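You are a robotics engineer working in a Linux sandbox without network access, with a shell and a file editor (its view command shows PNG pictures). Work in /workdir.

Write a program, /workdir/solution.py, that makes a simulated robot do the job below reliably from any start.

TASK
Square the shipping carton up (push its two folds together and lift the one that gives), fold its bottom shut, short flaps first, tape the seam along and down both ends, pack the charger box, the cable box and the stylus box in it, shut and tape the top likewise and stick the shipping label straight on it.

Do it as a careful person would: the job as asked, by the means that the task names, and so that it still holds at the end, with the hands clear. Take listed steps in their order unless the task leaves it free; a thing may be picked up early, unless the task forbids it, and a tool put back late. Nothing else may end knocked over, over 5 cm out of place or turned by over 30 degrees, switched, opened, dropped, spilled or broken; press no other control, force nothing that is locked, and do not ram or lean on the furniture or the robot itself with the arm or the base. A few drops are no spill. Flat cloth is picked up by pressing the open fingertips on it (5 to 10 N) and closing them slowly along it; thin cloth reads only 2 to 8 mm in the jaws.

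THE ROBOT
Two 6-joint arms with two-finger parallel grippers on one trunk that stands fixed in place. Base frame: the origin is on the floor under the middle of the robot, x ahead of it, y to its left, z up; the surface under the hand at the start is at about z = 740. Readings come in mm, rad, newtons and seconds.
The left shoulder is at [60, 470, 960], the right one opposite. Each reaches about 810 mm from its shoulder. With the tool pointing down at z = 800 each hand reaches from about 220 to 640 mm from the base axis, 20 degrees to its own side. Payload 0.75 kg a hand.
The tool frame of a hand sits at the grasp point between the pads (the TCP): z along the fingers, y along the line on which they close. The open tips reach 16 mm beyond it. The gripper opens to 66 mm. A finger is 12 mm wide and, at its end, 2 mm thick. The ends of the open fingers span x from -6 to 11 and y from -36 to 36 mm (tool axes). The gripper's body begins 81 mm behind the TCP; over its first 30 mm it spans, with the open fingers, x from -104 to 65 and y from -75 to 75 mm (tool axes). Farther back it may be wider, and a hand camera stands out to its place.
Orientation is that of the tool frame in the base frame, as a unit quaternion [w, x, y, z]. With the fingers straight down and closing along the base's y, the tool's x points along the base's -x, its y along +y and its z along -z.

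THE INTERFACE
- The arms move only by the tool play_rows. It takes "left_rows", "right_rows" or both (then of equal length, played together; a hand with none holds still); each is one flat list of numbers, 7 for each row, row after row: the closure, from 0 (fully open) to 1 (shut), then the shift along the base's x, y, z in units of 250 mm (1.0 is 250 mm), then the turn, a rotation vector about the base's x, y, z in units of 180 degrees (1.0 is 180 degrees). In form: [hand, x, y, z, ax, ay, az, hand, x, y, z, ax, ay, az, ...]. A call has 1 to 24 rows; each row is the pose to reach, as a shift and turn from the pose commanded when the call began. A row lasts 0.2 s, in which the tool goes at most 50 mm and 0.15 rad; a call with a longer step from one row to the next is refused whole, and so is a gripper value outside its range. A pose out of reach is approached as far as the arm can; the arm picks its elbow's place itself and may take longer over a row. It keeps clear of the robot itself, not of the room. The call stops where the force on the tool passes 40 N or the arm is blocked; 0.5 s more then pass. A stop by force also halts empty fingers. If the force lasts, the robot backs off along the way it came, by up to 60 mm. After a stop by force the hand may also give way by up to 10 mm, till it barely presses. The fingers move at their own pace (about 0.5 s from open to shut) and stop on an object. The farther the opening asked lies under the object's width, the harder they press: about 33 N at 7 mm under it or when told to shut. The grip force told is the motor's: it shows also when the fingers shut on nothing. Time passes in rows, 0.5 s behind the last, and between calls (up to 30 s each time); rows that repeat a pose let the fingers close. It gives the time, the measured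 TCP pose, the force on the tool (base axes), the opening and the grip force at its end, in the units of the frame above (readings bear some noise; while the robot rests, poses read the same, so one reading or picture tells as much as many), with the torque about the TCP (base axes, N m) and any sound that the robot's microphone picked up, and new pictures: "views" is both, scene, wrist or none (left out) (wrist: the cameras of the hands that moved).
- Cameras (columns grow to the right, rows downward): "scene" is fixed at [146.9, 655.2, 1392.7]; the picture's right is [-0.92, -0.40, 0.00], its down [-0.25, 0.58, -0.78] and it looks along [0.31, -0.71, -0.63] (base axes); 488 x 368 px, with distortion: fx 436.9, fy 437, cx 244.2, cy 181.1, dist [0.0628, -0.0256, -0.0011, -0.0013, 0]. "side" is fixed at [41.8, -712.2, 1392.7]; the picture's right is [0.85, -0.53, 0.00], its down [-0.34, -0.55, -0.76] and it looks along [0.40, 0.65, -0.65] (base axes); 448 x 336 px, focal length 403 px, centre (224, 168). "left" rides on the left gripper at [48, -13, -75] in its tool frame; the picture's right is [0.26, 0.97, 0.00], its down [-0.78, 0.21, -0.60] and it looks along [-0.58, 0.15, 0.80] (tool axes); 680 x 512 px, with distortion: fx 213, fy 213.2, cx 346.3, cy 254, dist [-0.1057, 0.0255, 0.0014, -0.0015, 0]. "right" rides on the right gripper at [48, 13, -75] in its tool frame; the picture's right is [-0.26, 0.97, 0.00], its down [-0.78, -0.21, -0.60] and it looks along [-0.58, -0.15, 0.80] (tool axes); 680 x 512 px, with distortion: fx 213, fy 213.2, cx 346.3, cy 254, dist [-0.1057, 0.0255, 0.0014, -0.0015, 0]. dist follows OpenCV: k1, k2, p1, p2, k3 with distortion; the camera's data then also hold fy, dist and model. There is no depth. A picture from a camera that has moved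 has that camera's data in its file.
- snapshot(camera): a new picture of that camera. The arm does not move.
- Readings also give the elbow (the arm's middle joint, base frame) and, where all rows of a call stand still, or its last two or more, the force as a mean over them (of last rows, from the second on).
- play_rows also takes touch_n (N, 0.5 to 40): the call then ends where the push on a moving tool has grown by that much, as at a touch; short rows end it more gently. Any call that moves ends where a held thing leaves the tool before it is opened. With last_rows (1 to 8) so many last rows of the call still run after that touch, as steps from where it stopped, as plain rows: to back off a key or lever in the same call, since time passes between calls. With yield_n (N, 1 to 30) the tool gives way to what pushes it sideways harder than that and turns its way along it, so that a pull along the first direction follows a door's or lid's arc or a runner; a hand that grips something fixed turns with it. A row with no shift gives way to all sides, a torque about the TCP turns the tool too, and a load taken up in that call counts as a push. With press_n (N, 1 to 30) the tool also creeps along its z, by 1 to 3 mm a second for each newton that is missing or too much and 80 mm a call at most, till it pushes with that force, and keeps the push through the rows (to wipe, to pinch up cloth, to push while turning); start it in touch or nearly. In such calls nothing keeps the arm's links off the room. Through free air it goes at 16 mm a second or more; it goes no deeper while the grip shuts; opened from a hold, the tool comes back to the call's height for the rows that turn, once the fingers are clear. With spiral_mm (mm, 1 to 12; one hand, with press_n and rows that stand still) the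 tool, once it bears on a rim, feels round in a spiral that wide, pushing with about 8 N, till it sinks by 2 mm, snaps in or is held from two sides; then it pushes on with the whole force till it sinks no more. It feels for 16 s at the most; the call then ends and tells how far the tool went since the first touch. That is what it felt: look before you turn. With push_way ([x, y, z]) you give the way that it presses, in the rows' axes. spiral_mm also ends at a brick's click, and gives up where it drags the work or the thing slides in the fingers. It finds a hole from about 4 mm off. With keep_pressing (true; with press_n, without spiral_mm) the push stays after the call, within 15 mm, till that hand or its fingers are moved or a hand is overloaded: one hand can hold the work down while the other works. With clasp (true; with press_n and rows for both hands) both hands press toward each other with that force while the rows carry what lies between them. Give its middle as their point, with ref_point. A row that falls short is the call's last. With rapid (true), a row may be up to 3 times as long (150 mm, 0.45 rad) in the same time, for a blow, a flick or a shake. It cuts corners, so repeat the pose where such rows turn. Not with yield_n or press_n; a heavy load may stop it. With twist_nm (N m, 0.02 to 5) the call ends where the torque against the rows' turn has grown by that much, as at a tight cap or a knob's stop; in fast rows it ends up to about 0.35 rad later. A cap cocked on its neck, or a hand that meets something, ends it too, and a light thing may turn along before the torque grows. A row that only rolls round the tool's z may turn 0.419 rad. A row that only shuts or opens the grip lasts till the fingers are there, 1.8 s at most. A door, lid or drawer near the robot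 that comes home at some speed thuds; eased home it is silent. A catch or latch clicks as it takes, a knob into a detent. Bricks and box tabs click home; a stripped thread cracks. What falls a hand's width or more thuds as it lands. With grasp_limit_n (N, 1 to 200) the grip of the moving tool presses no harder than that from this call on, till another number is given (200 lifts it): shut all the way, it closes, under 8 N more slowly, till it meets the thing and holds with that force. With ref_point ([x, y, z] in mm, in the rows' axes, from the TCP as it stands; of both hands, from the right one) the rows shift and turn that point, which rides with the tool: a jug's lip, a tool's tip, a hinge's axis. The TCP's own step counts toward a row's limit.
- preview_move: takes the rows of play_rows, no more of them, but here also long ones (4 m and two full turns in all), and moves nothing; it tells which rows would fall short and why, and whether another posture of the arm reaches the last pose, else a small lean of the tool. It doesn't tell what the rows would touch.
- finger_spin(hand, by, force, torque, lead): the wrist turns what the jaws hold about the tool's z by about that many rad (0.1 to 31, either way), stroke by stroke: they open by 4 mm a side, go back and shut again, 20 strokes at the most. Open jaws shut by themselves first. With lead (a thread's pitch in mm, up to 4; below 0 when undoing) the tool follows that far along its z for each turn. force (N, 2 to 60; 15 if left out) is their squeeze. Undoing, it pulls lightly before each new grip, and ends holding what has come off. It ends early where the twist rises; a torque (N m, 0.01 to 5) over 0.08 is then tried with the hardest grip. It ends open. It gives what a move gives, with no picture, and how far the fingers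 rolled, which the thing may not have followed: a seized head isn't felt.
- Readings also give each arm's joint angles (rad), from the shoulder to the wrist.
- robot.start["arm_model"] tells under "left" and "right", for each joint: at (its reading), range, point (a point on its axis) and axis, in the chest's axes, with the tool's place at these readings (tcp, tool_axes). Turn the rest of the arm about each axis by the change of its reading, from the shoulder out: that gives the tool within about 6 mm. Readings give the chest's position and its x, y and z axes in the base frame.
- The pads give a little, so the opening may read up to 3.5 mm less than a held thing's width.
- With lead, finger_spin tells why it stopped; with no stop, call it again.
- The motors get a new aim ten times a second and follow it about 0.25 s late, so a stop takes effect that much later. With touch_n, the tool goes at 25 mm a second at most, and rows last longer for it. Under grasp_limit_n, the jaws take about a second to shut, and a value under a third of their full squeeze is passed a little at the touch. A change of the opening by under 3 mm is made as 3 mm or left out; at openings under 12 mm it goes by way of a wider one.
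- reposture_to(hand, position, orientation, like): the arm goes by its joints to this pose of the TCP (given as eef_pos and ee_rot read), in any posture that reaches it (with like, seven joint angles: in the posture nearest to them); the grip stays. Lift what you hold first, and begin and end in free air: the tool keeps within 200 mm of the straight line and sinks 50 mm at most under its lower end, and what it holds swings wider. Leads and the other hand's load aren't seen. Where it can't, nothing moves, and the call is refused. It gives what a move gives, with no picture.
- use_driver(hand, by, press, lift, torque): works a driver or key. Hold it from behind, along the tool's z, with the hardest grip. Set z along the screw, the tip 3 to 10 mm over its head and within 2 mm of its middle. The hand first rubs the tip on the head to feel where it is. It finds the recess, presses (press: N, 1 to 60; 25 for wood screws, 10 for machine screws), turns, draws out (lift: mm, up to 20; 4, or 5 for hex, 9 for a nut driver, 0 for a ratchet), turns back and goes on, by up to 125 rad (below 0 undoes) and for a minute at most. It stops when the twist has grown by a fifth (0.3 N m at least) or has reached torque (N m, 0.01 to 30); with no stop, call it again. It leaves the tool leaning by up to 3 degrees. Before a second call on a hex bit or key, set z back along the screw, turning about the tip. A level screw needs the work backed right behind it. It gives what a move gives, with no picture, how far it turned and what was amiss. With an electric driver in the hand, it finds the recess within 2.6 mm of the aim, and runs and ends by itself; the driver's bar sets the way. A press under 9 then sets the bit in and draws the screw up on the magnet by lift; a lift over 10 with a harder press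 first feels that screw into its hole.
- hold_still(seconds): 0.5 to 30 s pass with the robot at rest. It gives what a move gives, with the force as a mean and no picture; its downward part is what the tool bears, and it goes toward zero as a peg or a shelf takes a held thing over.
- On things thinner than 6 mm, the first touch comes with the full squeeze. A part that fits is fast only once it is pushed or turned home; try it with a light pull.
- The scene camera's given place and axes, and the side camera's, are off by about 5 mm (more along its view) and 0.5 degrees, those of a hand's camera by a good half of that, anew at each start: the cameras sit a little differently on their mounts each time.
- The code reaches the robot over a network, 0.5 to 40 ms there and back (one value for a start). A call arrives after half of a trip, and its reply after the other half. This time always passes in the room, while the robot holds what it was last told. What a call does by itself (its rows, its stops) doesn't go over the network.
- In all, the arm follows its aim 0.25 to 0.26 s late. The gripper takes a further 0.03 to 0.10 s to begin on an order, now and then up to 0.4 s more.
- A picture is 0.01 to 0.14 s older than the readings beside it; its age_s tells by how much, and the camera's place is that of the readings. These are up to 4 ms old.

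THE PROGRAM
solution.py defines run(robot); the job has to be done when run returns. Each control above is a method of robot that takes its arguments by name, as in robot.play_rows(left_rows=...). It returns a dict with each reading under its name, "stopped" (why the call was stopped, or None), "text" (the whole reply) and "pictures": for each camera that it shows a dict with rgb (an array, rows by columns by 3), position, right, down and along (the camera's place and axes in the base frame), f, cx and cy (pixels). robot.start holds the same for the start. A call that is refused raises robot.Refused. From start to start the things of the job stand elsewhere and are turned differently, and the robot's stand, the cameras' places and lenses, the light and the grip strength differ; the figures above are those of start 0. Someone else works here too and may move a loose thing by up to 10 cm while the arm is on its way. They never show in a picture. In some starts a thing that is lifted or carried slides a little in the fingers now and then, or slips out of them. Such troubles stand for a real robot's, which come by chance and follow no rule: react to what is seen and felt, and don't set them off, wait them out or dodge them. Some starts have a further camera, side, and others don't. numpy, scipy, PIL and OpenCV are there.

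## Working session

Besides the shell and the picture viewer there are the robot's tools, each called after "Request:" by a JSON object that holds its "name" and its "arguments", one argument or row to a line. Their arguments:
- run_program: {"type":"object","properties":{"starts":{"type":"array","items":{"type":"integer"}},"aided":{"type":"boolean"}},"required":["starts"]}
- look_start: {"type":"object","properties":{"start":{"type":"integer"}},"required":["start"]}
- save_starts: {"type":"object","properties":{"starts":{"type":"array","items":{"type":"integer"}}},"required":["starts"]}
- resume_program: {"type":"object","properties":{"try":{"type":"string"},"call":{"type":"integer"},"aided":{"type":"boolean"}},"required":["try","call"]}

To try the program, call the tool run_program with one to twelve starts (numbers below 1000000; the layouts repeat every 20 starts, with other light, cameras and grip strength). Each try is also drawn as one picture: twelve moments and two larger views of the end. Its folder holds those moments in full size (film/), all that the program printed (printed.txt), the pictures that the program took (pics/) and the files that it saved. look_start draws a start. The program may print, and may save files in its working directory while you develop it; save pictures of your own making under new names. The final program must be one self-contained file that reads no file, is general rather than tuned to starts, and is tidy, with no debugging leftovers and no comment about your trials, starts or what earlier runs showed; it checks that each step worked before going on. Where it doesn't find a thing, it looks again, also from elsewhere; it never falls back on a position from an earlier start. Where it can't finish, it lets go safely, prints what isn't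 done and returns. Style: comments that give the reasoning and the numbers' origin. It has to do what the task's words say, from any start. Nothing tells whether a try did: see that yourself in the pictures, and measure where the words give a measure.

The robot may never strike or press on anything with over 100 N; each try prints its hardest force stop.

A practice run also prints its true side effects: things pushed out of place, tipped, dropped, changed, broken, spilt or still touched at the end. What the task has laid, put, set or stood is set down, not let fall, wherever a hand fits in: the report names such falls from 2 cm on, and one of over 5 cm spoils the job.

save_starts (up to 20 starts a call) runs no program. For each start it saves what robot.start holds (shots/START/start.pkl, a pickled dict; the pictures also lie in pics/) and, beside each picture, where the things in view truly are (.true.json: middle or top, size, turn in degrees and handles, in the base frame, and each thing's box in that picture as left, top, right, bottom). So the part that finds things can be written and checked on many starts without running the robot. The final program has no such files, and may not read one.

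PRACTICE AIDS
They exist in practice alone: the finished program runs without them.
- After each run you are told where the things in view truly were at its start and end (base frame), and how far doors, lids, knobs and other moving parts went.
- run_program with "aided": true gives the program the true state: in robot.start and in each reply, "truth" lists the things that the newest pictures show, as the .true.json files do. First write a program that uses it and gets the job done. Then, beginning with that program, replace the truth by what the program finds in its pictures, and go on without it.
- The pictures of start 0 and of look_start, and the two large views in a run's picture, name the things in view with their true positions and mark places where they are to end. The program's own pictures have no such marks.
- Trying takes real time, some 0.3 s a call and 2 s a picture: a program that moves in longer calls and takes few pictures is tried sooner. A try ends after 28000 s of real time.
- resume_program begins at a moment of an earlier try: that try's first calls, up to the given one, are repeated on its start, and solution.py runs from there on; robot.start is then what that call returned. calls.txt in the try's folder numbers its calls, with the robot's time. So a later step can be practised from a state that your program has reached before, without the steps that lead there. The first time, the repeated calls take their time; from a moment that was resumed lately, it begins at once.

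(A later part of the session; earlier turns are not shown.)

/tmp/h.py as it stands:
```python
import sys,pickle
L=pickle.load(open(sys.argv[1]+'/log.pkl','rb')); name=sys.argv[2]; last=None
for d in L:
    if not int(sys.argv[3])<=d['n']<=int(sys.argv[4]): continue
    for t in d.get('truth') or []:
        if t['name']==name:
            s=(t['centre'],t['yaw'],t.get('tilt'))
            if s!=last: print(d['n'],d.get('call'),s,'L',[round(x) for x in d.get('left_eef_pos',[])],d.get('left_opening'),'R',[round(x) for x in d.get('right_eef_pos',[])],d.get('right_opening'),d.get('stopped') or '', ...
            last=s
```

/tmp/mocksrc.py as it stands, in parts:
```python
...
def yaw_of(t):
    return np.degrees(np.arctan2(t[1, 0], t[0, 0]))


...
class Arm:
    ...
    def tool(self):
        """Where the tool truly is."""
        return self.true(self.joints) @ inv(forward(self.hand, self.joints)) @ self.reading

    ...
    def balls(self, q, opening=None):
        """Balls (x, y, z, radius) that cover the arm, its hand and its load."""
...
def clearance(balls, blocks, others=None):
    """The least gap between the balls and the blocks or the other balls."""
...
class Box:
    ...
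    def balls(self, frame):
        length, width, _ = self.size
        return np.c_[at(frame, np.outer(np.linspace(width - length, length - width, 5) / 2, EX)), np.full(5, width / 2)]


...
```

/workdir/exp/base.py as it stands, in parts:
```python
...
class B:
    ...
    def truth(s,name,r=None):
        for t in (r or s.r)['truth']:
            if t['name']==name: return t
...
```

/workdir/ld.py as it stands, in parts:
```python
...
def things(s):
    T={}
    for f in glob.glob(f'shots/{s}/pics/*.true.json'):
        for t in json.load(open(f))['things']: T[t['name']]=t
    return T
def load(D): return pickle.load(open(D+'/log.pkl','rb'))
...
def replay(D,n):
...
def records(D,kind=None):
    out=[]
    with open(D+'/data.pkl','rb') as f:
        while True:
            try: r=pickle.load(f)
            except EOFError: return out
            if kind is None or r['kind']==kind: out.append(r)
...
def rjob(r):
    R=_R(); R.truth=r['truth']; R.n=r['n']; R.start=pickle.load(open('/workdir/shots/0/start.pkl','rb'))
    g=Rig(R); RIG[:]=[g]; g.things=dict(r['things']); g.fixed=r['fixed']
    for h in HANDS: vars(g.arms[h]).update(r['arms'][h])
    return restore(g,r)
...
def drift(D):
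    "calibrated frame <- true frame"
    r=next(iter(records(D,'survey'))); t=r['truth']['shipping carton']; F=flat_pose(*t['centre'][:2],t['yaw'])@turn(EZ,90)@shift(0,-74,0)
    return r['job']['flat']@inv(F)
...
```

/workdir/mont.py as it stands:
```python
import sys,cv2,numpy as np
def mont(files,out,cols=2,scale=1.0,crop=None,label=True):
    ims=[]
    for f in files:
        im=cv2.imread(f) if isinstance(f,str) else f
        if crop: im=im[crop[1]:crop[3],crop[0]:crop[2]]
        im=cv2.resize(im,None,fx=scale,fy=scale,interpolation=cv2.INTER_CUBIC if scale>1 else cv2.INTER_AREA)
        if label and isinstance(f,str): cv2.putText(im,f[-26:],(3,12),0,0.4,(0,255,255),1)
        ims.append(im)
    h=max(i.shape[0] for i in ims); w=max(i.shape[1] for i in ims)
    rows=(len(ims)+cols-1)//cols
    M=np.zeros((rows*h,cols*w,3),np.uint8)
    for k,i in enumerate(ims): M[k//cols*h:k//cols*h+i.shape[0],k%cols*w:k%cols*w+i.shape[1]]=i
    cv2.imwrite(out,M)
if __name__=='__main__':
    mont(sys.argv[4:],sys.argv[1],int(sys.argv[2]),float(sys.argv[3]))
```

```bash
cd /workdir && for s in 208 217 219; do echo "=== $s"; sed -n '/^== 10/,$p' runs/110_start$s/out.txt | grep -v "^   approach" | cut -c1-190 | head -48; done
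```

```text
=== 208
== 10 labelling
   carton share 0.67
#1010 sight_carton [ 410. -209.  792.] y9 err [ 3 -3  0  0  0 -1] skew 3 (2) [90 90 90 90] ([90 90 90 91])
   stuck label share 0.20
   label share 0.86
#1014 sight_label err 8 0 0.1
   label way (0, 20, 90)
   label end -2.671822228033675 -4.3228272817936775 2.3191095382157525 share 0.80
#1020 sight_label_end 
  #1024 SLID shipping carton [482.0, -193.0, 792.0] -79.0 -> [495.0, -205.0, 792.0] -84.0 since 1023
   held label [ 0.1  0.9 -1.1 35.2 -0.2] share 0.88
#1036 sight_held_label 
#1036 held e [ 0. -0. -2.] label [-48.  -0.  74.] yaw -176.0 tilt 35 [ 44. 103.] [ 422. -217.]
#1037 low e [ 1. -1.  1.] label [-48.  -1.  52.] yaw -175.0 tilt 35 [22. 82.] [ 422. -217.]
#1039 settled e [ 0. -0. -0.] label [-48.  -0.  50.] yaw -175.0 tilt 35 [20. 80.] [ 422. -217.]
#1040 laid e [ 2.  1. -1.] label [-48.  13.  10.] yaw -175.0 tilt 2 [-1. 20.] [ 422. -215.]
#1045 pinned e [ 3.  0. -1.] label [-47.  13.  10.] yaw -175.0 tilt 4 [ 0. 21.] [ 422. -215.]
#1047 off e [ 2.  0. -2.] label [-48.  15.   0.] yaw -175.0 tilt 1 [-1.  1.] [ 423. -214.]
   carton share 0.63
#1057 sight_carton [ 426. -217.  792.] y4 err [ 3 -4  0  0  0 -1] skew 3 (2) [90 90 90 90] ([90 90 90 91])
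   stuck label share 0.76
#1064 pressed e [-1.  0. 27.] label [-48.  15.   1.] yaw -175.0 tilt 0 [-1.  0.] [ 423. -212.]
   carton share 0.68
#1071 sight_carton [ 426. -215.  792.] y4 err [ 3 -4  0  0  0 -1] skew 3 (2) [90 90 90 90] ([90 90 90 91])
   stuck label share 0.81
   label (array([-47.1,  14.7]), np.float64(5.503655064582688))
   cpu 6 t 1862 saved at 1071
== 11 clearing the hands
   cpu 0 t 1869 saved at 1073
=== 217
== 10 labelling
   carton share 0.76
#965 sight_carton [ 388. -210.  792.] y11 err [ 0  0  0  0  0 -1] skew 3 (3) [90 90 90 90] ([90 90 90 90])
   stuck label share 0.33
   label share 0.86
#970 sight_label err 2 -4 -0.3
   label way (0, 20, 90)
  #971 SLID shipping carton [462.0, -191.0, 792.0] -79.0 -> [459.0, -208.0, 792.0] -78.0 since 970
   label end -7.222416340113559 -0.3699115308745368 -0.8679373496131678 share 0.82
#973 sight_label_end 
  #975 SLID shipping carton [459.0, -209.0, 792.0] -78.0 -> [471.0, -219.0, 792.0] -83.0 since 974
   held label [-3.8 -4.5 -0.1 31.1 -0.4] share 0.86
#987 sight_held_label 
#987 held e [-1.  0. -2.] label [-41.   8.  79.] yaw -177.0 tilt 35 [ 49. 108.] [ 395. -231.]
#988 low e [ 0. -0.  1.] label [-36.   4.  57.] yaw -177.0 tilt 35 [27. 86.] [ 395. -231.]
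#988 settled e [ 0. -0.  1.] label [-36.   4.  57.] yaw -177.0 tilt 35 [27. 86.] [ 395. -231.]
#989 laid e [ 1. -0.  2.] label [-36.  20.  14.] yaw -176.0 tilt 12 [-1. 27.] [ 395. -231.]
#995 pinned e [ 2. -1.  1.] label [-36.  19.  14.] yaw -175.0 tilt 15 [-1. 27.] [ 395. -232.]
#997 off e [ 0.  0. -3.] label [-36.  21.   3.] yaw -176.0 tilt 6 [-1.  5.] [ 396. -231.]
   carton share 0.77
#1006 sight_carton [ 397. -230.  792.] y6 err [ 1  1  0  0  0 -1] skew 3 (3) [90 90 90 90] ([90 90 90 90])
   stuck label share 0.86
#1012 pressed e [ 0.  0. 28.] label [-36.  21.   1.] yaw -176.0 tilt 0 [-1.  0.] [ 397. -228.]
   carton share 0.77
#1019 sight_carton [ 397. -228.  792.] y6 err [ 1  0  0  0  0 -1] skew 3 (3) [90 90 90 90] ([90 90 90 90])
   stuck label share 0.87
   label (array([-36.6,  20.6]), np.float64(4.731887385025814))
   cpu 3 t 1781 saved at 1019
== 11 clearing the hands
   cpu 0 t 1792 saved at 1022
=== 219
== 10 labelling
   carton share 0.75
#1012 sight_carton [ 419. -214.  792.] y9 err [-8 -3  0  0  0 -1] skew 3 (2) [90 90 90 90] ([90 90 90 91])
   stuck label share 0.35
   label share 0.86
#1016 sight_label err -6 -1 0.1
   label way (0, 20, 90)
   label end -5.182717734118712 0.6336930873669172 2.0592932195729516 share 0.80
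#1020 sight_label_end 
Trouble with labelling: it found no way there; nothing moved.
#1027 TROUBLE Refused('it found no way there; nothing moved') work_at:2709 stick_label:2515 lay_label:2500 fetch_label:2481 travel:499 <genexpr>:499 reposture:505 f:2736 call:68 _answer:54
#1027  l[ 439 -128 1184] e[ 2  1 -1] F[ 0 -2 -5] w0 r[ 302 -384 1121] e[-1  0  8] F[4 1 2] w50 C [ 503 -197  792] y-81 t90 wall 87,87 b:89?,89?,90?,90? t:90,90,90,90
   carton share 0.75
#1038 sight_carton [ 419. -214.  792.] y9 err [-8 -2  0  0  0  0] skew 3 (2) [90 90 90 90] ([90 90 90 91])
   carton share 0.75
#1042 sight_carton [ 419. -214.  792.] y9 err [-8 -2  0  0  0 -1] skew 3 (2) [90 90 90 90] ([90 90 90 91])
   stuck label share 0.28
   label share 0.43
#1046 sight_label err -205 85 -155.1
   label way (0, 20, -90)
   label end -0.7297905231724291 5.4150674429891845 16.38420157667404 share 0.54
#1052 sight_label_end 
   label share 0.67
#1056 sight_label err -1 8 179.8
   label way (0, 20, -90)
   label end -0.6313664591454172 1.4421763802624274 1.8837877463035835 share 0.87
#1063 sight_label_end 
  #1068 SLID shipping label [527.0, 100.0, 815.0] 40.0 -> [540.0, 69.0, 815.0] 54.0 since 1067
  #1068 SLID label feeder [545.0, 129.0, 777.0] -59.0 -> [551.0, 102.0, 777.0] -45.0 since 1067
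   held label [-0.7  9.3 -5.3 32.9  0.6] share 0.28
Trouble with labelling: the label is not in the hand.
#1081 TROUBLE Failed('the label is not in the hand') work_at:2709 stick_label:2515 lay_label:2501 g:2862 sight_held_label:1456
#1081  l[ 381 -187  948] e[-2 -1 -1] F[-5  8  3] w0 r[ 390 -333 1069] e[2 2 9] F[-8 -2 -3] w64 C [ 503 -197  792] y-81 t90 wall 87,87 b:89?,89?,90?,90? t:90,90,90,90
   carton share 0.77
#1094 sight_carton [ 419. -214.  792.] y9 err [-8 -3  0  0  0 -1] skew 3 (2) [90 90 90 90] ([90 90 90 91])
   carton share 0.76
#1098 sight_carton [ 419. -214.  792.] y9 err [-8 -3  0  0  0 -1] skew 3 (2) [90 90 90 90] ([90 90 90 91])
   stuck label share 0.36
   label share 0.65
#1102 sight_label err 3 6 179.6
   label way (0, 20, -90)
   label end 1.0156189682026986 -0.1269723751101242 1.979339075963412 share 0.85
#1109 sight_label_end 
  #1113 SLID shipping label [544.0, 65.0, 815.0] 56.0 -> [558.0, 42.0, 815.0] 70.0 since 1112
  #1113 SLID label feeder [554.0, 97.0, 777.0] -43.0 -> [561.0, 76.0, 777.0] -29.0 since 1112
   held label [-0.5  9.1 -3.9 29.5  0.6] share 0.29
Trouble with labelling: the label is not in the hand.
#1126 TROUBLE Failed('the label is not in the hand') work_at:2709 stick_label:2515 lay_label:2501 g:2862 sight_held_label:1456
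```

```bash
cd /workdir && for s in 211 231 206 208 200 217 219; do echo "=== $s"; grep -E -A1 "TROUBLE" runs/110_start$s/out.txt | grep -v '^--' | sed 's/(the readings are from after the stop); the commanded pose is now the measured one//' | cut -c1-230 | head -16; done
```

```text
=== 211
#97 TROUBLE Failed('a move was stopped (stopped in row 4 (right hand): the force on the tool passed its limit at 40 N )') work_at:2709 square:2659 make_room:2636 clear_away:1631 <genexpr>:1631 put_aside:1619 <genexpr>:1619 carry:1
#97  l[ 303  381 1116] e[-1  0  0] F[-1  1 -2] w59 r[409 -20 794] e[-1  0  0] F[10  9  4] w64 C [ 300 -242  742] y-78 t0 wall 2,2? b:0,0?,0,0 t:0,0?,0,0
#112 TROUBLE Failed('a move was stopped (stopped in row 6 (right hand): the force on the tool passed its limit at 40 N )') work_at:2709 square:2659 make_room:2636 clear_away:1631 <genexpr>:1631 put_aside:1619 <genexpr>:1619 carry:
#112  l[ 304  381 1107] e[-1  0 -1] F[-1  1 -2] w66 r[402 -15 781] e[0 0 0] F[-1 -3  4] w64 C [ 300 -242  742] y-78 t0 wall 2,2? b:0,0?,0,0 t:0,0?,0,0
#163 TROUBLE Failed('a move was stopped (stopped in row 5 (right hand): the force on the tool passed its limit at 41 N )') work_at:2709 square:2659 make_room:2636 clear_away:1631 <genexpr>:1631 put_aside:1619 <genexpr>:1619 carry:
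#163  l[ 304  381 1114] e[0 0 0] F[-2  2 -3] w66 r[409  -7 808] e[0 0 0] F[-4 -5 -2] w61 C [ 300 -242  742] y-78 t0 wall 2,2? b:0,0?,0,0 t:0,0?,0,0
=== 231
#99 TROUBLE Failed('a move was stopped (stopped in row 5 (right hand): the force on the tool passed its limit at 40 N )') work_at:2709 square:2659 make_room:2636 clear_away:1631 <genexpr>:1631 put_aside:1619 <genexpr>:1619 carry:1
#99  l[ 305  380 1115] e[0 0 0] F[ 1 -1  1] w59 r[409 -22 791] e[-1  0  0] F[ -9 -12   3] w64 C [ 299 -242  742] y-78 t0 wall 2,2? b:0,0?,0,0? t:0,0,0,0
=== 206
#298 TROUBLE Failed('a move was stopped (stopped in row 8 (right hand): the held thing left the tool; the commanded pose is now the measured one)') work_at:2709 tape:2410 lay_strip:2343 take_gun:2216 move:474
#298  l[ 301  388 1109] e[0 0 0] F[1 0 3] w0 r[ 486 -700  900] e[-1  0  0] F[ 5 -4  2] w0 C [ 327 -225  866] y-84 t90 wall 89?,89 b:93?,91,51?,51? t:0?,0,1?,0?
=== 208
=== 200
=== 217
=== 219
#1027 TROUBLE Refused('it found no way there; nothing moved') work_at:2709 stick_label:2515 lay_label:2500 fetch_label:2481 travel:499 <genexpr>:499 reposture:505 f:2736 call:68 _answer:54
#1027  l[ 439 -128 1184] e[ 2  1 -1] F[ 0 -2 -5] w0 r[ 302 -384 1121] e[-1  0  8] F[4 1 2] w50 C [ 503 -197  792] y-81 t90 wall 87,87 b:89?,89?,90?,90? t:90,90,90,90
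#1081 TROUBLE Failed('the label is not in the hand') work_at:2709 stick_label:2515 lay_label:2501 g:2862 sight_held_label:1456
#1081  l[ 381 -187  948] e[-2 -1 -1] F[-5  8  3] w0 r[ 390 -333 1069] e[2 2 9] F[-8 -2 -3] w64 C [ 503 -197  792] y-81 t90 wall 87,87 b:89?,89?,90?,90? t:90,90,90,90
#1126 TROUBLE Failed('the label is not in the hand') work_at:2709 stick_label:2515 lay_label:2501 g:2862 sight_held_label:1456
#1126  l[ 382 -187  950] e[-1 -1  0] F[-3  6  3] w0 r[ 390 -334 1068] e[1 1 8] F[-12  -2  -4] w64 C [ 503 -197  792] y-81 t90 wall 87,87 b:89?,89?,90?,90? t:90,90,90,90
#1170 TROUBLE Failed('the label is not in the hand') work_at:2709 stick_label:2515 lay_label:2501 g:2862 sight_held_label:1456
#1170  l[ 385 -185  947] e[ 2  1 -3] F[-6  9  1] w0 r[ 391 -333 1070] e[2 2 9] F[-11  -2  -6] w64 C [ 503 -197  792] y-81 t90 wall 87,87 b:89?,89?,90?,90? t:90,90,90,90
#1216 TROUBLE Failed('the label is not in the hand') work_at:2709 stick_label:2515 lay_label:2501 g:2862 sight_held_label:1456
#1216  l[ 378 -186  947] e[ 0  1 -2] F[0 2 2] w0 r[ 389 -334 1068] e[1 1 7] F[-12  -2  -7] w64 C [ 503 -198  792] y-81 t90 wall 87,87 b:89?,89?,90?,90? t:90,90,90,90
#1240 TROUBLE Failed('the left hand does not get at the label') work_at:2709 stick_label:2515 lay_label:2500 fetch_label:2466 label_way:2455
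#1240  l[517 102 988] e[-5  7 33] F[-16  12  -3] w20 r[ 304 -383 1121] e[0 1 8] F[6 1 0] w64 C [ 503 -198  792] y-81 t90 wall 87,87 b:89?,89?,90?,90? t:90,90,90,90
#1260 TROUBLE Failed('the left hand does not get at the label') work_at:2709 stick_label:2515 lay_label:2500 fetch_label:2466 label_way:2455
#1260  l[554  91 985] e[-5  8 33] F[-19  13  -6] w20 r[ 304 -384 1120] e[1 0 6] F[8 2 4] w64 C [ 503 -198  792] y-81 t90 wall 87,87 b:89?,89?,90?,90? t:90,90,90,90
```

```bash
cd /workdir && sed -n '/^== 1 /,/^== 2 /p' runs/110_start211/out.txt | grep -v share | cut -c1-330 | head -50; sed -n 1,135p src/60_boxes.py; cat tr.py
```

```text
== 1 squaring the carton
site [ 385. -212.] flat [ 307.4 -314.7] 11.622792881220208 place [ 340. -330.] 0.0 4.0344268132798184
   carry left charger box (0, -1) 0 merits 15 15 [340. 320.]
#71 sight_box err 6 2 0.1 (80, 52, 36)
#76 sight_box err 5 2 0.2 (80, 52, 36)
   carry right stylus box (10, -1) -25 merits 8 14 [260. -20.]
#91 sight_box err 9 -2 -0.5 (160, 32, 22)
#96 sight_box err 9 -1 1.3 (160, 32, 22)
  #97 STOP stopped in row 4 (right hand): the force on the tool passed its limit at 40 N (the readings are from after the stop); the commanded pose is now the measured one
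Trouble with squaring the carton: a move was stopped (stopped in row 4 (right hand): the force on the tool passed its limit at 40 N (the readings are from after the stop); the commanded pose is now the measured one).
#97 TROUBLE Failed('a move was stopped (stopped in row 4 (right hand): the force on the tool passed its limit at 40 N (the readings are from after the stop); the commanded pose is now the measured one)') work_at:2709 square:2659 make_room:2636 clear_away:1631 <genexpr>:1631 put_aside:1619 <genexpr>:1619 carry:1575 move:474
#97  l[ 303  381 1116] e[-1  0  0] F[-1  1 -2] w59 r[409 -20 794] e[-1  0  0] F[10  9  4] w64 C [ 300 -242  742] y-78 t0 wall 2,2? b:0,0?,0,0 t:0,0?,0,0
site [ 385. -212.] flat [ 307.4 -314.7] 11.622792881220208 place [ 340. -330.] 0.0 4.0344268132798184
   carry right stylus box (-30, 1) 25 merits 9 12 [260. -20.]
#107 sight_box err 10 -3 0.2 (160, 32, 22)
#111 sight_box err 11 -4 -1.1 (160, 32, 22)
  #112 STOP stopped in row 6 (right hand): the force on the tool passed its limit at 40 N (the readings are from after the stop); the commanded pose is now the measured one
Trouble with squaring the carton: a move was stopped (stopped in row 6 (right hand): the force on the tool passed its limit at 40 N (the readings are from after the stop); the commanded pose is now the measured one).
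#112 TROUBLE Failed('a move was stopped (stopped in row 6 (right hand): the force on the tool passed its limit at 40 N (the readings are from after the stop); the commanded pose is now the measured one)') work_at:2709 square:2659 make_room:2636 clear_away:1631 <genexpr>:1631 put_aside:1619 <genexpr>:1619 carry:1575 move:474
#112  l[ 304  381 1107] e[-1  0 -1] F[-1  1 -2] w66 r[402 -15 781] e[0 0 0] F[-1 -3  4] w64 C [ 300 -242  742] y-78 t0 wall 2,2? b:0,0?,0,0 t:0,0?,0,0
site [ 385. -212.] flat [ 307.4 -314.7] 11.622792881220208 place [ 340. -330.] 0.0 4.0344268132798184
   carry right stylus box (10, -1) -25 merits 2 14 [260. -20.]
#122 sight_box err 9 -1 -0.2 (160, 32, 22)
#127 sight_box err 9 -1 1.5 (160, 32, 22)
#155 find_box err 10 -2 -1.4 (160, 32, 22)
   carry right stylus box (10, -1) -25 merits 2 14 [260. -20.]
#159 sight_box err 9 -2 -0.3 (160, 32, 22)
  #161 STOP stopped in row 4 (right hand): the force on the tool passed its limit at 40 N (the readings are from after the stop); the commanded pose is now the measured one
#162 sight_box err 9 -0 0.0 (160, 32, 22)
  #163 STOP stopped in row 5 (right hand): the force on the tool passed its limit at 41 N (the readings are from after the stop); the commanded pose is now the measured one
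Trouble with squaring the carton: a move was stopped (stopped in row 5 (right hand): the force on the tool passed its limit at 41 N (the readings are from after the stop); the commanded pose is now the measured one).
#163 TROUBLE Failed('a move was stopped (stopped in row 5 (right hand): the force on the tool passed its limit at 41 N (the readings are from after the stop); the commanded pose is now the measured one)') work_at:2709 square:2659 make_room:2636 clear_away:1631 <genexpr>:1631 put_aside:1619 <genexpr>:1619 carry:1575 move:474
#163  l[ 304  381 1114] e[0 0 0] F[-2  2 -3] w66 r[409  -7 808] e[0 0 0] F[-4 -5 -2] w61 C [ 300 -242  742] y-78 t0 wall 2,2? b:0,0?,0,0 t:0,0?,0,0
site [ 385. -212.] flat [ 307.4 -314.7] 11.622792881220208 place [ 340. -330.] 0.0 4.0344268132798184
   carry right stylus box (10, -1) -25 merits 2 14 [260. -20.]
#173 sight_box err 9 -2 -0.5 (160, 32, 22)
  #176 STOP stopped in row 2 (right hand): the force on the tool passed its limit at 40 N (the readings are from after the stop); the commanded pose is now the measured one
#177 sight_box err 8 -0 0.1 (160, 32, 22)
   carry left stylus box (0, 1) 0 merits 9 15 [400. 240.]
#192 sight_box err 4 5 -0.5 (160, 32, 22)
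#194 sight_box err 10 5 -0.7 (160, 32, 22)
#209 sight_flat err -8 3 -0.4
   flat [ 307.6 -314.2] 11.6
   approach right 0 of 1 gap 46 [ 0.9  0.6  1.5 -0.1  1.   1. ]
  #212 SLID shipping carton [300.0, -242.0, 742.0] -78.0 -> [313.0, -258.0, 742.0] -88.0 since 211
#217 sight_flat err -7 1 -0.2
   flat [ 308.4 -332.7] 1.8
   approach right 0 of 4 gap 51 [ 0.5  0.1  2.3 -0.   0.7  2.1]
  #224 SLID shipping carton [313.0, -258.0, 742.0] -88.0 -> [337.0, -253.0, 742.0] -86.0 since 223
#231 sight_flat err -7 1 -0.2


# ------------------------------------------------------------------ the boxes

CONTACT = (2, 0, 12)        # the fingers toe in, so they hold at this point of the tool frame
GENTLE, FIRM = 12, 200      # grip limits in N: for the light boxes, and none


def grasp_on(box, tilt, side):
    """The tool in the box's frame: from above across its width, the tips 13 mm down its sides."""
    return shift(0, 0, box.size[2] / 2 - 9) @ turn(EY, tilt) @ aim((0, 0, 0), -EZ, side * EY) @ pose(-vec(*CONTACT))


def holds_at(job, hand, box, frames, height=70, askew=(0,)):
    """For each grasp how well the hand can take the box, or leave it, at one of these frames: {(tilt, side):
    (merit, joint angles above it, the frame, the opening)}. Jaws that close askew turn the box their way."""
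    rig, found = job.rig, {}
    for tilt, side, frame, yaw in itertools.product((0, 10, -10, 20, -20, 30, -30, 45, -45), (1, -1), frames, askew):
        frame, opening = frame @ turn(EZ, yaw), min(box.size[1] + 16 + abs(yaw), 66)
        tool = frame @ grasp_on(box, tilt, side)
        merit, q, room = rig.rate(hand, [moved(tool, height * EZ), tool], (box.name, "arm"), opening - 9 * (height > 70), 9)
        merit -= 0.05 * abs(tilt)
        if room > -3 and merit > found.get((tilt, side), (-np.inf,))[0]:
            found[tilt, side] = merit, q, frame, opening
    return found


def pickups(job, hand, box):
    return holds_at(job, hand, box, [box.frame]) or holds_at(job, hand, box, [box.frame], askew=(25, -25))


def poke(job, name, points, headings):
    """Lead a shut fingertip through these points. Gives the hand that did, or None if neither gets at them."""
    rig = job.rig
    runs = [[tipped(p, heading, dip, roll) for p in [points[0] + 55 * EZ, *points, points[-1] + 55 * EZ]]
            for heading in headings for dip in (55, 75) for roll in (0, 90, 180, -90)]
    gap_, hand = max((rig.best(hand, runs, (name, "table", "arm"), 0)[2], hand) for hand in HANDS)
    if gap_ < 0:
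        return None
    park(rig, HANDS[hand == "left"])
    rig.grip({hand: 0}, grasp_limit_n=FIRM)
    rig.move({hand: runs[rig.approach(hand, runs, (name, "table"))][1:]}, 50)
    rig.grip({hand: 66})
    return hand


def topple(job, name, top, way):
    """Push over a thing that has come to stand on its edge: this way, or the other if it has more room to fall."""
    def crowding(way):
        ball = np.r_[(top + 75 * way)[:2], TABLE + 30, 55]
        return -min(clearance(ball[None], job.rig.blocks((name, "table"))), ball[0] - job.front - 20, 0)

    if not any(poke(job, name, [top - 45 * w, top + 30 * w], np.degrees(np.arctan2(w[1], w[0])) + np.arange(-90, 91, 45))
               for w in sorted((way, -way), key=crowding)):
        raise Failed("no hand gets at the %s" % name)


def nudge(job, box):
    """Slide a box that no hand can carry 40 mm toward the open middle of the table, with a fingertip pressed on
    its top. False if it lies there already, or no hand gets at it."""
    to_middle = vec(job.front + 110, 30, box.frame[2, 3]) - box.frame[:3, 3]

    def merit(way):
        balls = np.vstack([box.balls(moved(box.frame, s * way + z * EZ)) for s in (0.5, 1) for z in (0, 60)])
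        return min(clearance(balls, job.rig.blocks((box.name, "table"))), 8) - 0.3 * np.linalg.norm(to_middle - way)

    way = max((at(turn(EZ, yaw), 40 * EX) for yaw in range(0, 360, 30)), key=merit)
    # Behind the middle the tip does not roll the box over; 7 mm of overlap make about 5 N.
    tip = at(box.frame, (0, 0, box.size[2] / 2 - 7)) - way / 6
    if np.linalg.norm(to_middle) < 25 or not (hand := poke(job, box.name, [tip, tip + way], range(0, 360, 45))):
        return False
    job.put(box, moved(box.frame, way))
    if not sight_box(job, hand, box):
        find_box(job, box)
    return True


def free_spots(job, box, keep_out, near):
    """Places on the table for the box, those nearest to a point first. The fingers need 18 mm beside it,
    and 32 mm to be sure of missing a higher neighbour."""
    things, rated = job.rig.blocks((box.name, "table")), []
    for x, y, yaw in itertools.product(range(220, 600, 20), range(-160, 440, 20), (0, 45, 90, 135)):
        spot = flat_pose(x, y, yaw, TABLE + box.size[2] / 2)
        balls = box.balls(spot)
        to_edge = min(balls[:, 0].min() - job.front, job.left_edge - balls[:, 1].max()) - box.size[1] / 2
        if to_edge > 10 and clearance(balls, things + keep_out) > 18:
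            rated.append((np.linalg.norm(near - (x, y)) + 6 * max(32 - clearance(balls, things), 0), spot))
    return [spot for _, spot in sorted(rated, key=lambda r: r[0])]


def carry(job, hand, box, starts, ends):
    """Take the box and set it down, by the best grasp that both ends allow; False if there is none.
    If the box has moved or gets lost, it is looked for anew."""
    rig, arm = job.rig, job.rig.arms[hand]
    if not starts.keys() & ends.keys():
        return False
    way = max(starts.keys() & ends.keys(), key=lambda k: starts[k][0] + ends[k][0] - 2 * np.abs(starts[k][1] - ends[k][1]).sum())
    (_, above, seen, opening), (_, over, end, _), grasp, planned = starts[way], ends[way], grasp_on(box, *way), box.frame
    print('   carry',hand,box.name,way,round(yaw_of(inv(planned)@seen)),'merits %.0f %.0f'%(starts[way][0],ends[way][0]),end[:2,3].round())
    park(rig, HANDS[hand == "left"])
    rig.grip({hand: 66}, grasp_limit_n=FIRM)
    rig.travel(hand, above)
    # The second look comes at the last moment, with the fingertips just over the box.
    for height in (27, 0):
        seen_again = sight_box(job, hand, box)
        # A camera that sees only one end of the box may misplace it by 20 mm along its length.
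        off = inv(planned) @ box.frame
        if not seen_again or np.any(np.abs([*off[:2, 3], yaw_of(off)]) > (25, 15, 12)):
            return lost(job, hand, box)
        arm.opening = opening
        rig.move({hand: moved(box.frame @ inv(planned) @ seen @ grasp, height * EZ)}, 60, rest=3)
        if height:
            rig.settle(hand)
    rig.grip({hand: 0}, grasp_limit_n=GENTLE)
    del rig.things[box.name]
    arm.load = box.balls(inv(grasp))
    taken = arm.goal
    try:
        rig.move({hand: moved(taken, 70 * EZ)})
        rig.travel(hand, over)
        rig.move({hand: moved(end @ grasp, 25 * EZ)})
        rig.settle(hand)
    except Failed:
        # Empty fingers take a second to shut.
        rig.grip({hand: 0}, rest=6)
        if arm.width > 12:
            rig.travel(hand, above)
            end, over = taken @ inv(grasp), above
    if arm.width < 12:
        job.put(box, box.frame)
        return lost(job, hand, box)
    rig.line({hand: end @ grasp}, 50)
    rig.grip({hand: min(arm.width + 8, 66)}, grasp_limit_n=FIRM)
    arm.load = NO_LOAD
    job.put(box, flat_pose(*end[:2, 3], yaw_of(end), end[2, 3]))
import sys
from ld import *
# tr.py RUN a b : per-call trace
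D=sys.argv[1] if not sys.argv[1].isdigit() else glob.glob('runs/%03d_*'%int(sys.argv[1]))[0]
a,b=int(sys.argv[2]),int(sys.argv[3]); L=load(D)
for n in range(a,min(b,len(L))+1):
    g=replay(D,n) if n==a else g
    d=L[n-1]
    for t in d.get('truth') or []: g.robot.truth[t['name']]=dict(t,n=n)
    g.robot.n=n
    if 'left_eef_pos' in d: g.take(d)
    T=g.robot.truth; o='#%d %s'%(n,d['call'][:4])
    for h in HANDS:
        A=g.arms[h]; o+=' %s%s F%s w%.0f'%(h[0],at(A.tool,(2,0,14)).round().astype(int),A.force.round().astype(int),A.width)
    c=T.get('shipping carton'); P='shipping carton '
    w=lambda n_: '%d'%T[P+n_]['now']+('' if T[P+n_]['n']==n else '?') if P+n_ in T else '-'
    if c: o+=f" C{np.array(c['centre']).astype(int)} y{c['yaw']:.0f} t{c['tilt']}{'' if c['n']==n else '?'} W{w('left wall')}"+''.join(' '+e[0]+':'+','.join(w(s+' '+e+' flap') for s in('left','right','front','back')) for e in('bottom','top'))
    print(o,d.get('heard') or '',(d.get('stopped') or '')[:40])
```

```bash
cd /workdir && cat ld.py; sed -n 135,210p src/60_boxes.py; sed -n '/^== 0 /,/^== 1 /p' runs/110_start211/out.txt | cut -c1-200; python3 mont.py v/a.png 3 0.7 runs/110_start211/pics/{091,096,111,127,162,177}_right.png
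```

```text
import glob,pickle,json,os
for f in sorted(glob.glob("/workdir/src/*.py")): exec(compile(open(f).read(),f,"exec"))
from mont import mont
np.set_printoptions(precision=2,suppress=True,linewidth=200)
def last(k=1): return sorted(glob.glob('runs/*'))[-k]
def rpose(r,h):
    w,x,y,z=r[h+'_ee_rot']; return pose(r[h+'_eef_pos'],Rotation.from_quat([x,y,z,w]).as_matrix())
def q6(r,h): return np.array(r[h+'_joint angles'])[[0,1,3,4,5,6]]
def things(s):
    T={}
    for f in glob.glob(f'shots/{s}/pics/*.true.json'):
        for t in json.load(open(f))['things']: T[t['name']]=t
    return T
def load(D): return pickle.load(open(D+'/log.pkl','rb'))
def plane(v,T,u0,u1,v0,v1,s=2,grid=20,gain=1.0):
    "picture of the plane z=0 of frame T; columns = T's x, rows = T's y"
    X,Y=np.meshgrid(np.arange(u0,u1,1/s),np.arange(v0,v1,1/s)); P=at(T,np.dstack([X,Y,0*X]))
    im=np.clip(v.sample(v.rgb,v.project(P))*gain,0,255).astype(np.uint8)[:,:,::-1].copy()
    if grid:
        for x in range(-1000,1000,grid):
            if u0<x<u1: im[::3,int((x-u0)*s)]=(0,255,255); cv2.putText(im,str(x),(int((x-u0)*s)+1,10),0,.33,(0,0,255),1)
            if v0<x<v1: im[int((x-v0)*s),::3]=(0,255,255); cv2.putText(im,str(x),(0,int((x-v0)*s)-1),0,.33,(0,0,255),1)
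    return im
def views(f):
    out=[]
    for d in pickle.load(open(f,'rb')):
        v=View.__new__(View); vars(v).update(d); out.append(v)
    return out
def bgr(v): return np.clip(v.rgb,0,255).astype(np.uint8)[:,:,::-1].copy()
exec(open('/workdir/exp/h.py').read().replace('precision=1','precision=1'))
class _R: pass
def replay(D,n):
    "Rig-like state at reply n of run D"
    L=load(D); R=_R(); R.truth={}; R.n=n
    for d in L[:n]:
        for t in d.get('truth') or []: R.truth[t['name']]=dict(t,n=d['n'])
        if 'left_eef_pos' in d: R.start=dict(d,pictures={})
    g=Rig(R); RIG[:]=[g]
    for h in HANDS: g.arms[h].error=L[n-1]['err'][h]
    return g
exec(open('/workdir/exp/go.py').read())
def offline(f):
    S=pickle.load(open(f,'rb')); R=_R(); R.truth=S['truth']; R.n=0; R.start=pickle.load(open('/workdir/shots/0/start.pkl','rb'))
    g=Rig(R); RIG[:]=[g]; g.things=S['things']
    for h in HANDS: vars(g.arms[h]).update(S['arms'][h])
    return restore(g,S)
def records(D,kind=None):
    out=[]
    with open(D+'/data.pkl','rb') as f:
        while True:
            try: r=pickle.load(f)
            except EOFError: return out
            if kind is None or r['kind']==kind: out.append(r)
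def rviews(r):
    out=[]
    for d in r['views']:
        v=View.__new__(View); vars(v).update(d); v.rgb=cv2.imdecode(d['png'],1); v.free=cv2.imdecode(d['fpng'],0); v.prepare(); out.append(v)
    return out
def rjob(r):
    R=_R(); R.truth=r['truth']; R.n=r['n']; R.start=pickle.load(open('/workdir/shots/0/start.pkl','rb'))
    g=Rig(R); RIG[:]=[g]; g.things=dict(r['things']); g.fixed=r['fixed']
    for h in HANDS: vars(g.arms[h]).update(r['arms'][h])
    return restore(g,r)
def survey_dir(s): return sorted(glob.glob('/workdir/runs/07[789]_start%d'%s))[-1]
def drift(D):
    "calibrated frame <- true frame"
    r=next(iter(records(D,'survey'))); t=r['truth']['shipping carton']; F=flat_pose(*t['centre'][:2],t['yaw'])@turn(EZ,90)@shift(0,-74,0)
    return r['job']['flat']@inv(F)
def overlay(v,segs,img=None,size=300,colour=(0,255,0),pad=12,n=12):
    "crop round the segments, with dots on them"
    P=edge_points(segs,n)[0]; px=v.project(P); ok=px[:,0]>-500
    if ok.sum()<3: return np.zeros((size,size,3),np.uint8)
    px=px[ok]; H,W=v.rgb.shape[:2]; lo=np.maximum(px.min(0),0); hi=np.minimum(px.max(0),(W,H)); c=(lo+hi)/2; r=max((hi-lo).max()/2+pad,10); k=size/2/r
    im=cv2.warpAffine(bgr(v) if img is None else img,np.array([[k,0,size/2-k*c[0]],[0,k,size/2-k*c[1]]]),(size,size),flags=cv2.INTER_LINEAR)
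    for p in (px-c)*k+size/2: cv2.circle(im,(int(round(p[0])),int(round(p[1]))),1,colour,-1)
    return im
def tile(ims,cols,f='v/a.png'):
    ims=list(ims)+[np.zeros_like(ims[0])]*(-len(ims)%cols); cv2.imwrite(f,np.vstack([np.hstack(ims[i:i+cols]) for i in range(0,len(ims),cols)]))
    job.put(box, flat_pose(*end[:2, 3], yaw_of(end), end[2, 3]))
    rig.move({hand: arm.true(over)})
    if job.carton and np.all(np.abs(at(inv(job.carton.frame), end[:3, 3])) < (WIDE / 2, LONG / 2, TOP)):
        find_box(job, box)
    return True


def lost(job, hand, box):
    arm = job.rig.arms[hand]
    arm.load = NO_LOAD
    job.rig.grip({hand: 66}, grasp_limit_n=FIRM)
    job.rig.move({hand: moved(arm.goal, max(TABLE + 85 - arm.goal[2, 3], 0) * EZ)})
    find_box(job, box)
    return True


def put_aside(job, hand, box, keep_out, near, suits):
    """Carry the box to a free spot near a point that suits what comes next; False if that cannot be done."""
    starts = pickups(job, hand, box)
    spots = free_spots(job, box, keep_out, near)[:250] if starts else []
    return any(carry(job, hand, box, starts, holds_at(job, hand, box, [spot, spot @ turn(EZ, 180)]))
               for spot in spots if suits(spot))


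def clear_away(job, keep_out):
    """Move the boxes that lie in the zones of the work to the left part of the table; the right hand brings to the
    middle those that the left one does not reach. Later the carton would bar the way to them."""
    for _ in range(12):
        in_way = [box for box in job.boxes.values()
                  if clearance(box.balls(box.frame), keep_out) < 0 or not pickups(job, "left", box)]
        in_way.sort(key=lambda box: -box.frame[1, 3])
        if not (any(put_aside(job, "left", box, keep_out, vec(job.front + 120, 260), lambda spot: True) for box in in_way)
                or any(put_aside(job, "right", box, [], vec(job.front + 80, 0), lambda spot: holds_at(job, "left", box, [spot]))
                       for box in in_way if not pickups(job, "left", box))
                or any(nudge(job, box) for box in in_way)):
            return


def packed_frames(job, box):
    """Where a box is let go. The stylus and cable boxes lie side by side and the charger box across both, which
    leaves the short flaps room to swing. Off the middle the hand leans, to keep its body between the flaps."""
    floor = job.carton.frame @ shift(0, 0, -RIM[LEFT] + 4 + box.size[2] / 2)
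    if box.name == "charger box":
        return [floor @ shift(0, 0, job.boxes["cable box"].size[2]) @ turn(EZ, yaw) for yaw in (0, 180)]
    side = -1 if box.name == "stylus box" else 1
    return [floor @ shift(26 * side, 0, box.size[1] / 2 * np.sin(np.radians(lean)))
            @ turn(EY, -side * lean) @ turn(EZ, yaw) for lean in (8, 13) for yaw in (90, -90)]


def pack(job):
    """Only the right hand reaches into the carton; the left one brings it the boxes that lie too far."""
    for box in job.boxes.values():
        for _ in range(8):
            if box.packed:
                break
            # On its end it would be too tall for the flaps.
            if box.size[2] > 60:
                topple(job, box.name, at(box.frame, (0, 0, box.size[2] / 2 - 12)), box.frame[:3, 1])
                find_box(job, box)
                continue
            park(job.rig, "left")
            sight_carton(job, ["right"])
            if astray(job):
                true_up(job)
                continue
            inside = holds_at(job, "right", box, packed_frames(job, box), 200)
            if not (carry(job, "right", box, pickups(job, "right", box), inside) or any(
                    put_aside(job, hand, box, [], vec(job.front + 80, 0),
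                              lambda spot: holds_at(job, "right", box, [spot]).keys() & inside.keys()) for hand in HANDS)
                    or nudge(job, box)):
                raise Failed("no hand can bring the %s" % box.name)
        else:
            raise Failed("the %s is not packed" % box.name)
    sight_carton(job)
== 0 finding the things
   fixed scene [-0.8 -0.4 -1.   0.4  0.3  0.2]
   fixed side [-0.2 -0.1 -0.2 -0.1  0.2  0.2]
   label share 0.85
   gun share 0.68
#68 seek_gun err -7 2 1.2
   stylus box share 0.48
   cable box share 0.82
   charger box share 0.94
#68 survey front 174 left 396 err -8 2 -0.4 | err -7 2 1.2 | err -7 0 -0.4 | err 5 1 -0.1 | err 8 1 -0.3 | err 6 3 -0.0
   cpu 17 t 148 saved at 68
== 1 squaring the carton[ WARN:0@0.006] global loadsave.cpp:275 findDecoder imread_('runs/110_start211/pics/091_right.png'): can't open/read file: check file path/integrity
Traceback (most recent call last):
  File "/workdir/mont.py", line 16, in <module>
    mont(sys.argv[4:],sys.argv[1],int(sys.argv[2]),float(sys.argv[3]))
    ~~~~^^^^^^^^^^^^^^^^^^^^^^^^^^^^^^^^^^^^^^^^^^^^^^^^^^^^^^^^^^^^^^
  File "/workdir/mont.py", line 7, in mont
    im=cv2.resize(im,None,fx=scale,fy=scale,interpolation=cv2.INTER_CUBIC if scale>1 else cv2.INTER_AREA)
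cv2.error: OpenCV(4.12.0) /io/opencv/modules/imgproc/src/resize.cpp:4208: error: (-215:Assertion failed) !ssize.empty() in function 'resize'
```

View /workdir/v/a.png

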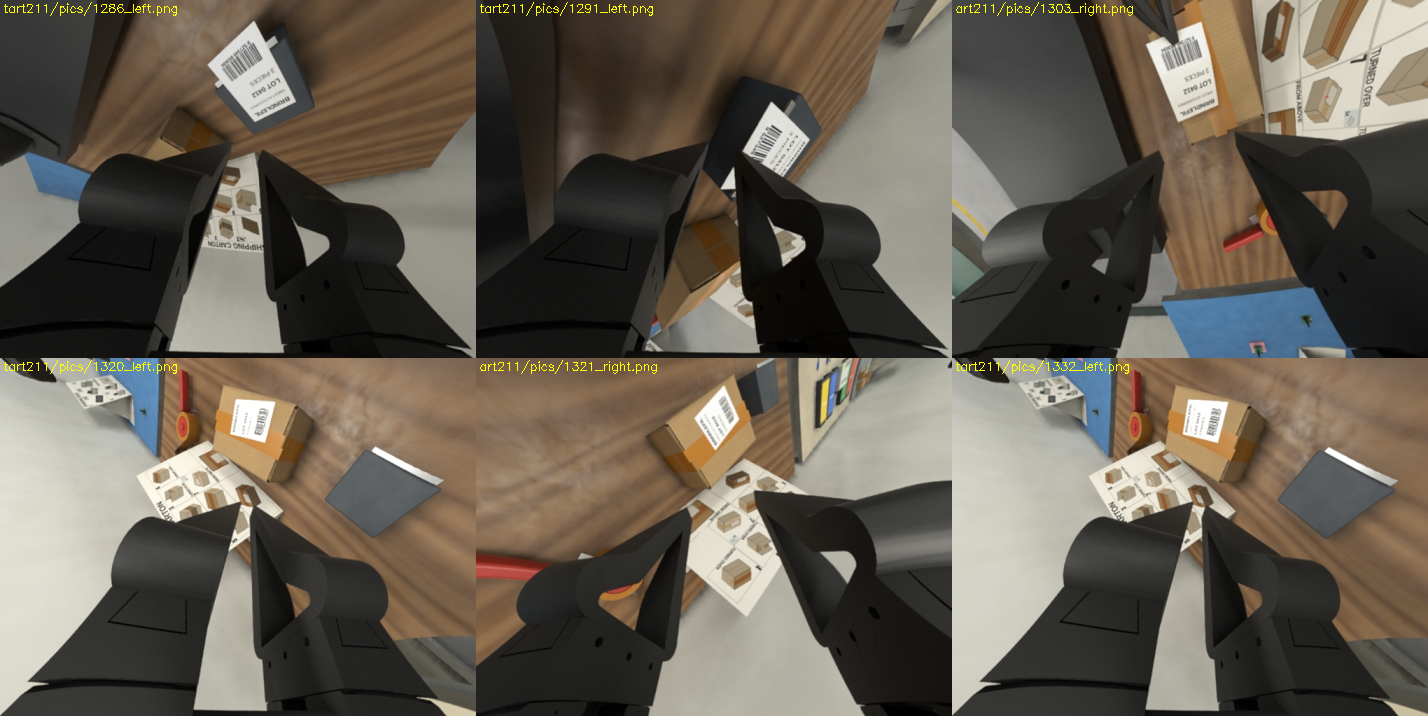

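```bash
cd /workdir && ls runs/110_start211 runs/110_start211/pics | head -30 | tr '\n' ' '; cat > /tmp/f11.py <<'E'
import sys; sys.path.insert(0,'/workdir')
from ld import *
D='runs/110_start211'
R=records(D); print([(r['kind'],r['n']) for r in R[:14]])
r=[r for r in R if r['n']<=96][-1]; job=rjob(r); things=job.rig.things
print('label believed',job.label[:3,3],yaw_of(job.label),'drift',drift(D)[:3,3],yaw_of(drift(D)))
L=load(D)
for n in (96,97,111,112,127,128,161,163,176):
    g=replay(D,n); a=g.arms['right']; t=g.robot.truth['label feeder']
    B=a.balls(a.joints,a.width)[:-2]
    c={k:(round(clearance(B,v),1),int(np.argmin([clearance(b[None],v) for b in B]))) for k,v in things.items() if v and clearance(B,v)<25}
    print(n,a.tool[:3,3],'x',a.tool[:3,0],'y',a.tool[:3,1],'z',a.tool[:3,2],c)
print(t); print(L[96]['text'][:900])
E
python3 /tmp/f11.py
```

```text
runs/110_start211: calls.txt data.pkl film film.png log.pkl out.txt pics printed.txt solution.py state_1013.pkl state_1199.pkl state_1254.pkl state_1256.pkl state_264.pkl state_283.pkl state_377.pkl state_68.pkl state_712.pkl state_763.pkl state_776.pkl state_938.pkl  runs/110_start211/pics: 000_left.json 000_left.png 000_right.json 000_right.png 000_scene.json 000_scene.png [('survey', 68), ('sight_box', 71), ('sight_box', 76), ('sight_box', 91), ('sight_box', 96), ('sight_box', 107), ('sight_box', 111), ('sight_box', 122), ('sight_box', 127), ('find_box', 155), ('sight_box', 159), ('sight_box', 162), ('sight_box', 173), ('sight_box', 177)]Traceback (most recent call last):
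  File "/tmp/f11.py", line 6, in <module>
    print('label believed',job.label[:3,3],yaw_of(job.label),'drift',drift(D)[:3,3],yaw_of(drift(D)))
                                                                     ~~~~~^^^
  File "/workdir/ld.py", line 68, in drift
    return r['job']['flat']@inv(F)
           ~~~~~~~~^^^^^^^^
KeyError: 'flat'
```

```bash
cd /workdir && sed -i "s/,'drift',drift(D)\[:3,3\],yaw_of(drift(D))//" /tmp/f11.py && python3 /tmp/f11.py
```

```text
[('survey', 68), ('sight_box', 71), ('sight_box', 76), ('sight_box', 91), ('sight_box', 96), ('sight_box', 107), ('sight_box', 111), ('sight_box', 122), ('sight_box', 127), ('find_box', 155), ('sight_box', 159), ('sight_box', 162), ('sight_box', 173), ('sight_box', 177)]
label believed [328.  88. 815.] 0.6419397812230412
96 [406.3 -19.4 794.8] x [ 0.9 -0.4 -0.2] y [-0.4 -0.9 -0. ] z [-0.2  0.1 -1. ] {'feeder': (np.float64(8.9), 2), 'stylus box': (np.float64(20.4), 0)}
97 [409.1 -19.7 794.4] x [ 0.9 -0.3 -0.2] y [-0.3 -0.9 -0. ] z [-0.2  0.1 -1. ] {'feeder': (np.float64(10.0), 2), 'stylus box': (np.float64(20.4), 0)}
111 [398.3 -19.3 792.2] x [-0.8 -0.4 -0.5] y [-0.5  0.9  0. ] z [ 0.4  0.2 -0.9] {'label': (np.float64(16.6), 8), 'feeder': (np.float64(3.3), 8), 'stylus box': (np.float64(17.9), 0)}
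112 [401.6 -14.9 780.7] x [-0.8 -0.4 -0.5] y [-0.5  0.9  0. ] z [ 0.5  0.3 -0.9] {'table': (np.float64(24.8), 0), 'label': (np.float64(12.9), 8), 'feeder': (np.float64(-2.1), 8), 'stylus box': (np.float64(6.4), 0)}
127 [404.1 -17.4 798.7] x [ 0.9 -0.4 -0.2] y [-0.4 -0.9 -0. ] z [-0.2  0.1 -1. ] {'feeder': (np.float64(6.0), 2), 'stylus box': (np.float64(23.5), 5)}
128 [408.9 -15.6 789.5] x [ 0.9 -0.3 -0.2] y [-0.3 -0.9 -0. ] z [-0.1  0.1 -1. ] {'feeder': (np.float64(6.7), 2), 'stylus box': (np.float64(13.2), 5)}
161 [406.8  -8.4 808.7] x [ 0.9 -0.4 -0.2] y [-0.4 -0.9 -0. ] z [-0.2  0.1 -1. ] {'feeder': (np.float64(4.5), 1)}
163 [408.9  -7.4 808.3] x [ 0.9 -0.3 -0.2] y [-0.4 -0.9 -0. ] z [-0.1  0.1 -1. ] {'feeder': (np.float64(4.8), 1)}
176 [407.5  -8.9 805.7] x [ 0.9 -0.4 -0.2] y [-0.4 -0.9 -0. ] z [-0.2  0.1 -1. ] {'feeder': (np.float64(5.1), 1)}
{'name': 'label feeder', 'centre': [364.0, 92.0, 777.0], 'size': [120.0, 118.0, 75.0], 'yaw': -87.0, 'tilt': 0, 'foot_top_z': [740.0, 815.0], 'n': 176}
t: 207.8
left_eef_pos: [310.1, 378.0, 1118.3]
left_ee_rot: [0.046, -0.003, 0.999, -0.021]
left_force: [-1.2, 1.3, -2.4]
left_torque: [-0.16, -0.13, -0.02]
left_opening: 59.1
left_finger_force: 0.0
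left_joint angles: [0.347, -0.354, 0.0, 1.74, 0.007, 1.656, 0.353]
left_elbow: [14.2, 485.8, 1262.1]
right_eef_pos: [414.1, -13.4, 792.3]
right_ee_rot: [-0.029, 0.977, -0.201, -0.065]
right_force: [9.5, 9.3, 4.0]
right_torque: [0.83, -0.43, 0.28]
right_opening: 63.9
right_finger_force: 0.0
right_joint angles: [0.862, 1.035, 0.0, 0.778, 0.143, 1.344, -1.908]
right_elbow: [248.1, -251.0, 1062.2]
right joints allow a turn about the tool's z of: [4.887, -1.047]
chest position: [-0.2, -0.1, 960.1]
chest axes: [[1.0, 0.0, 0.0003], [0.0, 1.0, 0.0002], [-0.0003, -0.0002, 1.0]]
stops so far: 1, the hardest at 40 N
stopped in row 4 (right hand): the force on the tool passed its limit at 40 N (the reading
```

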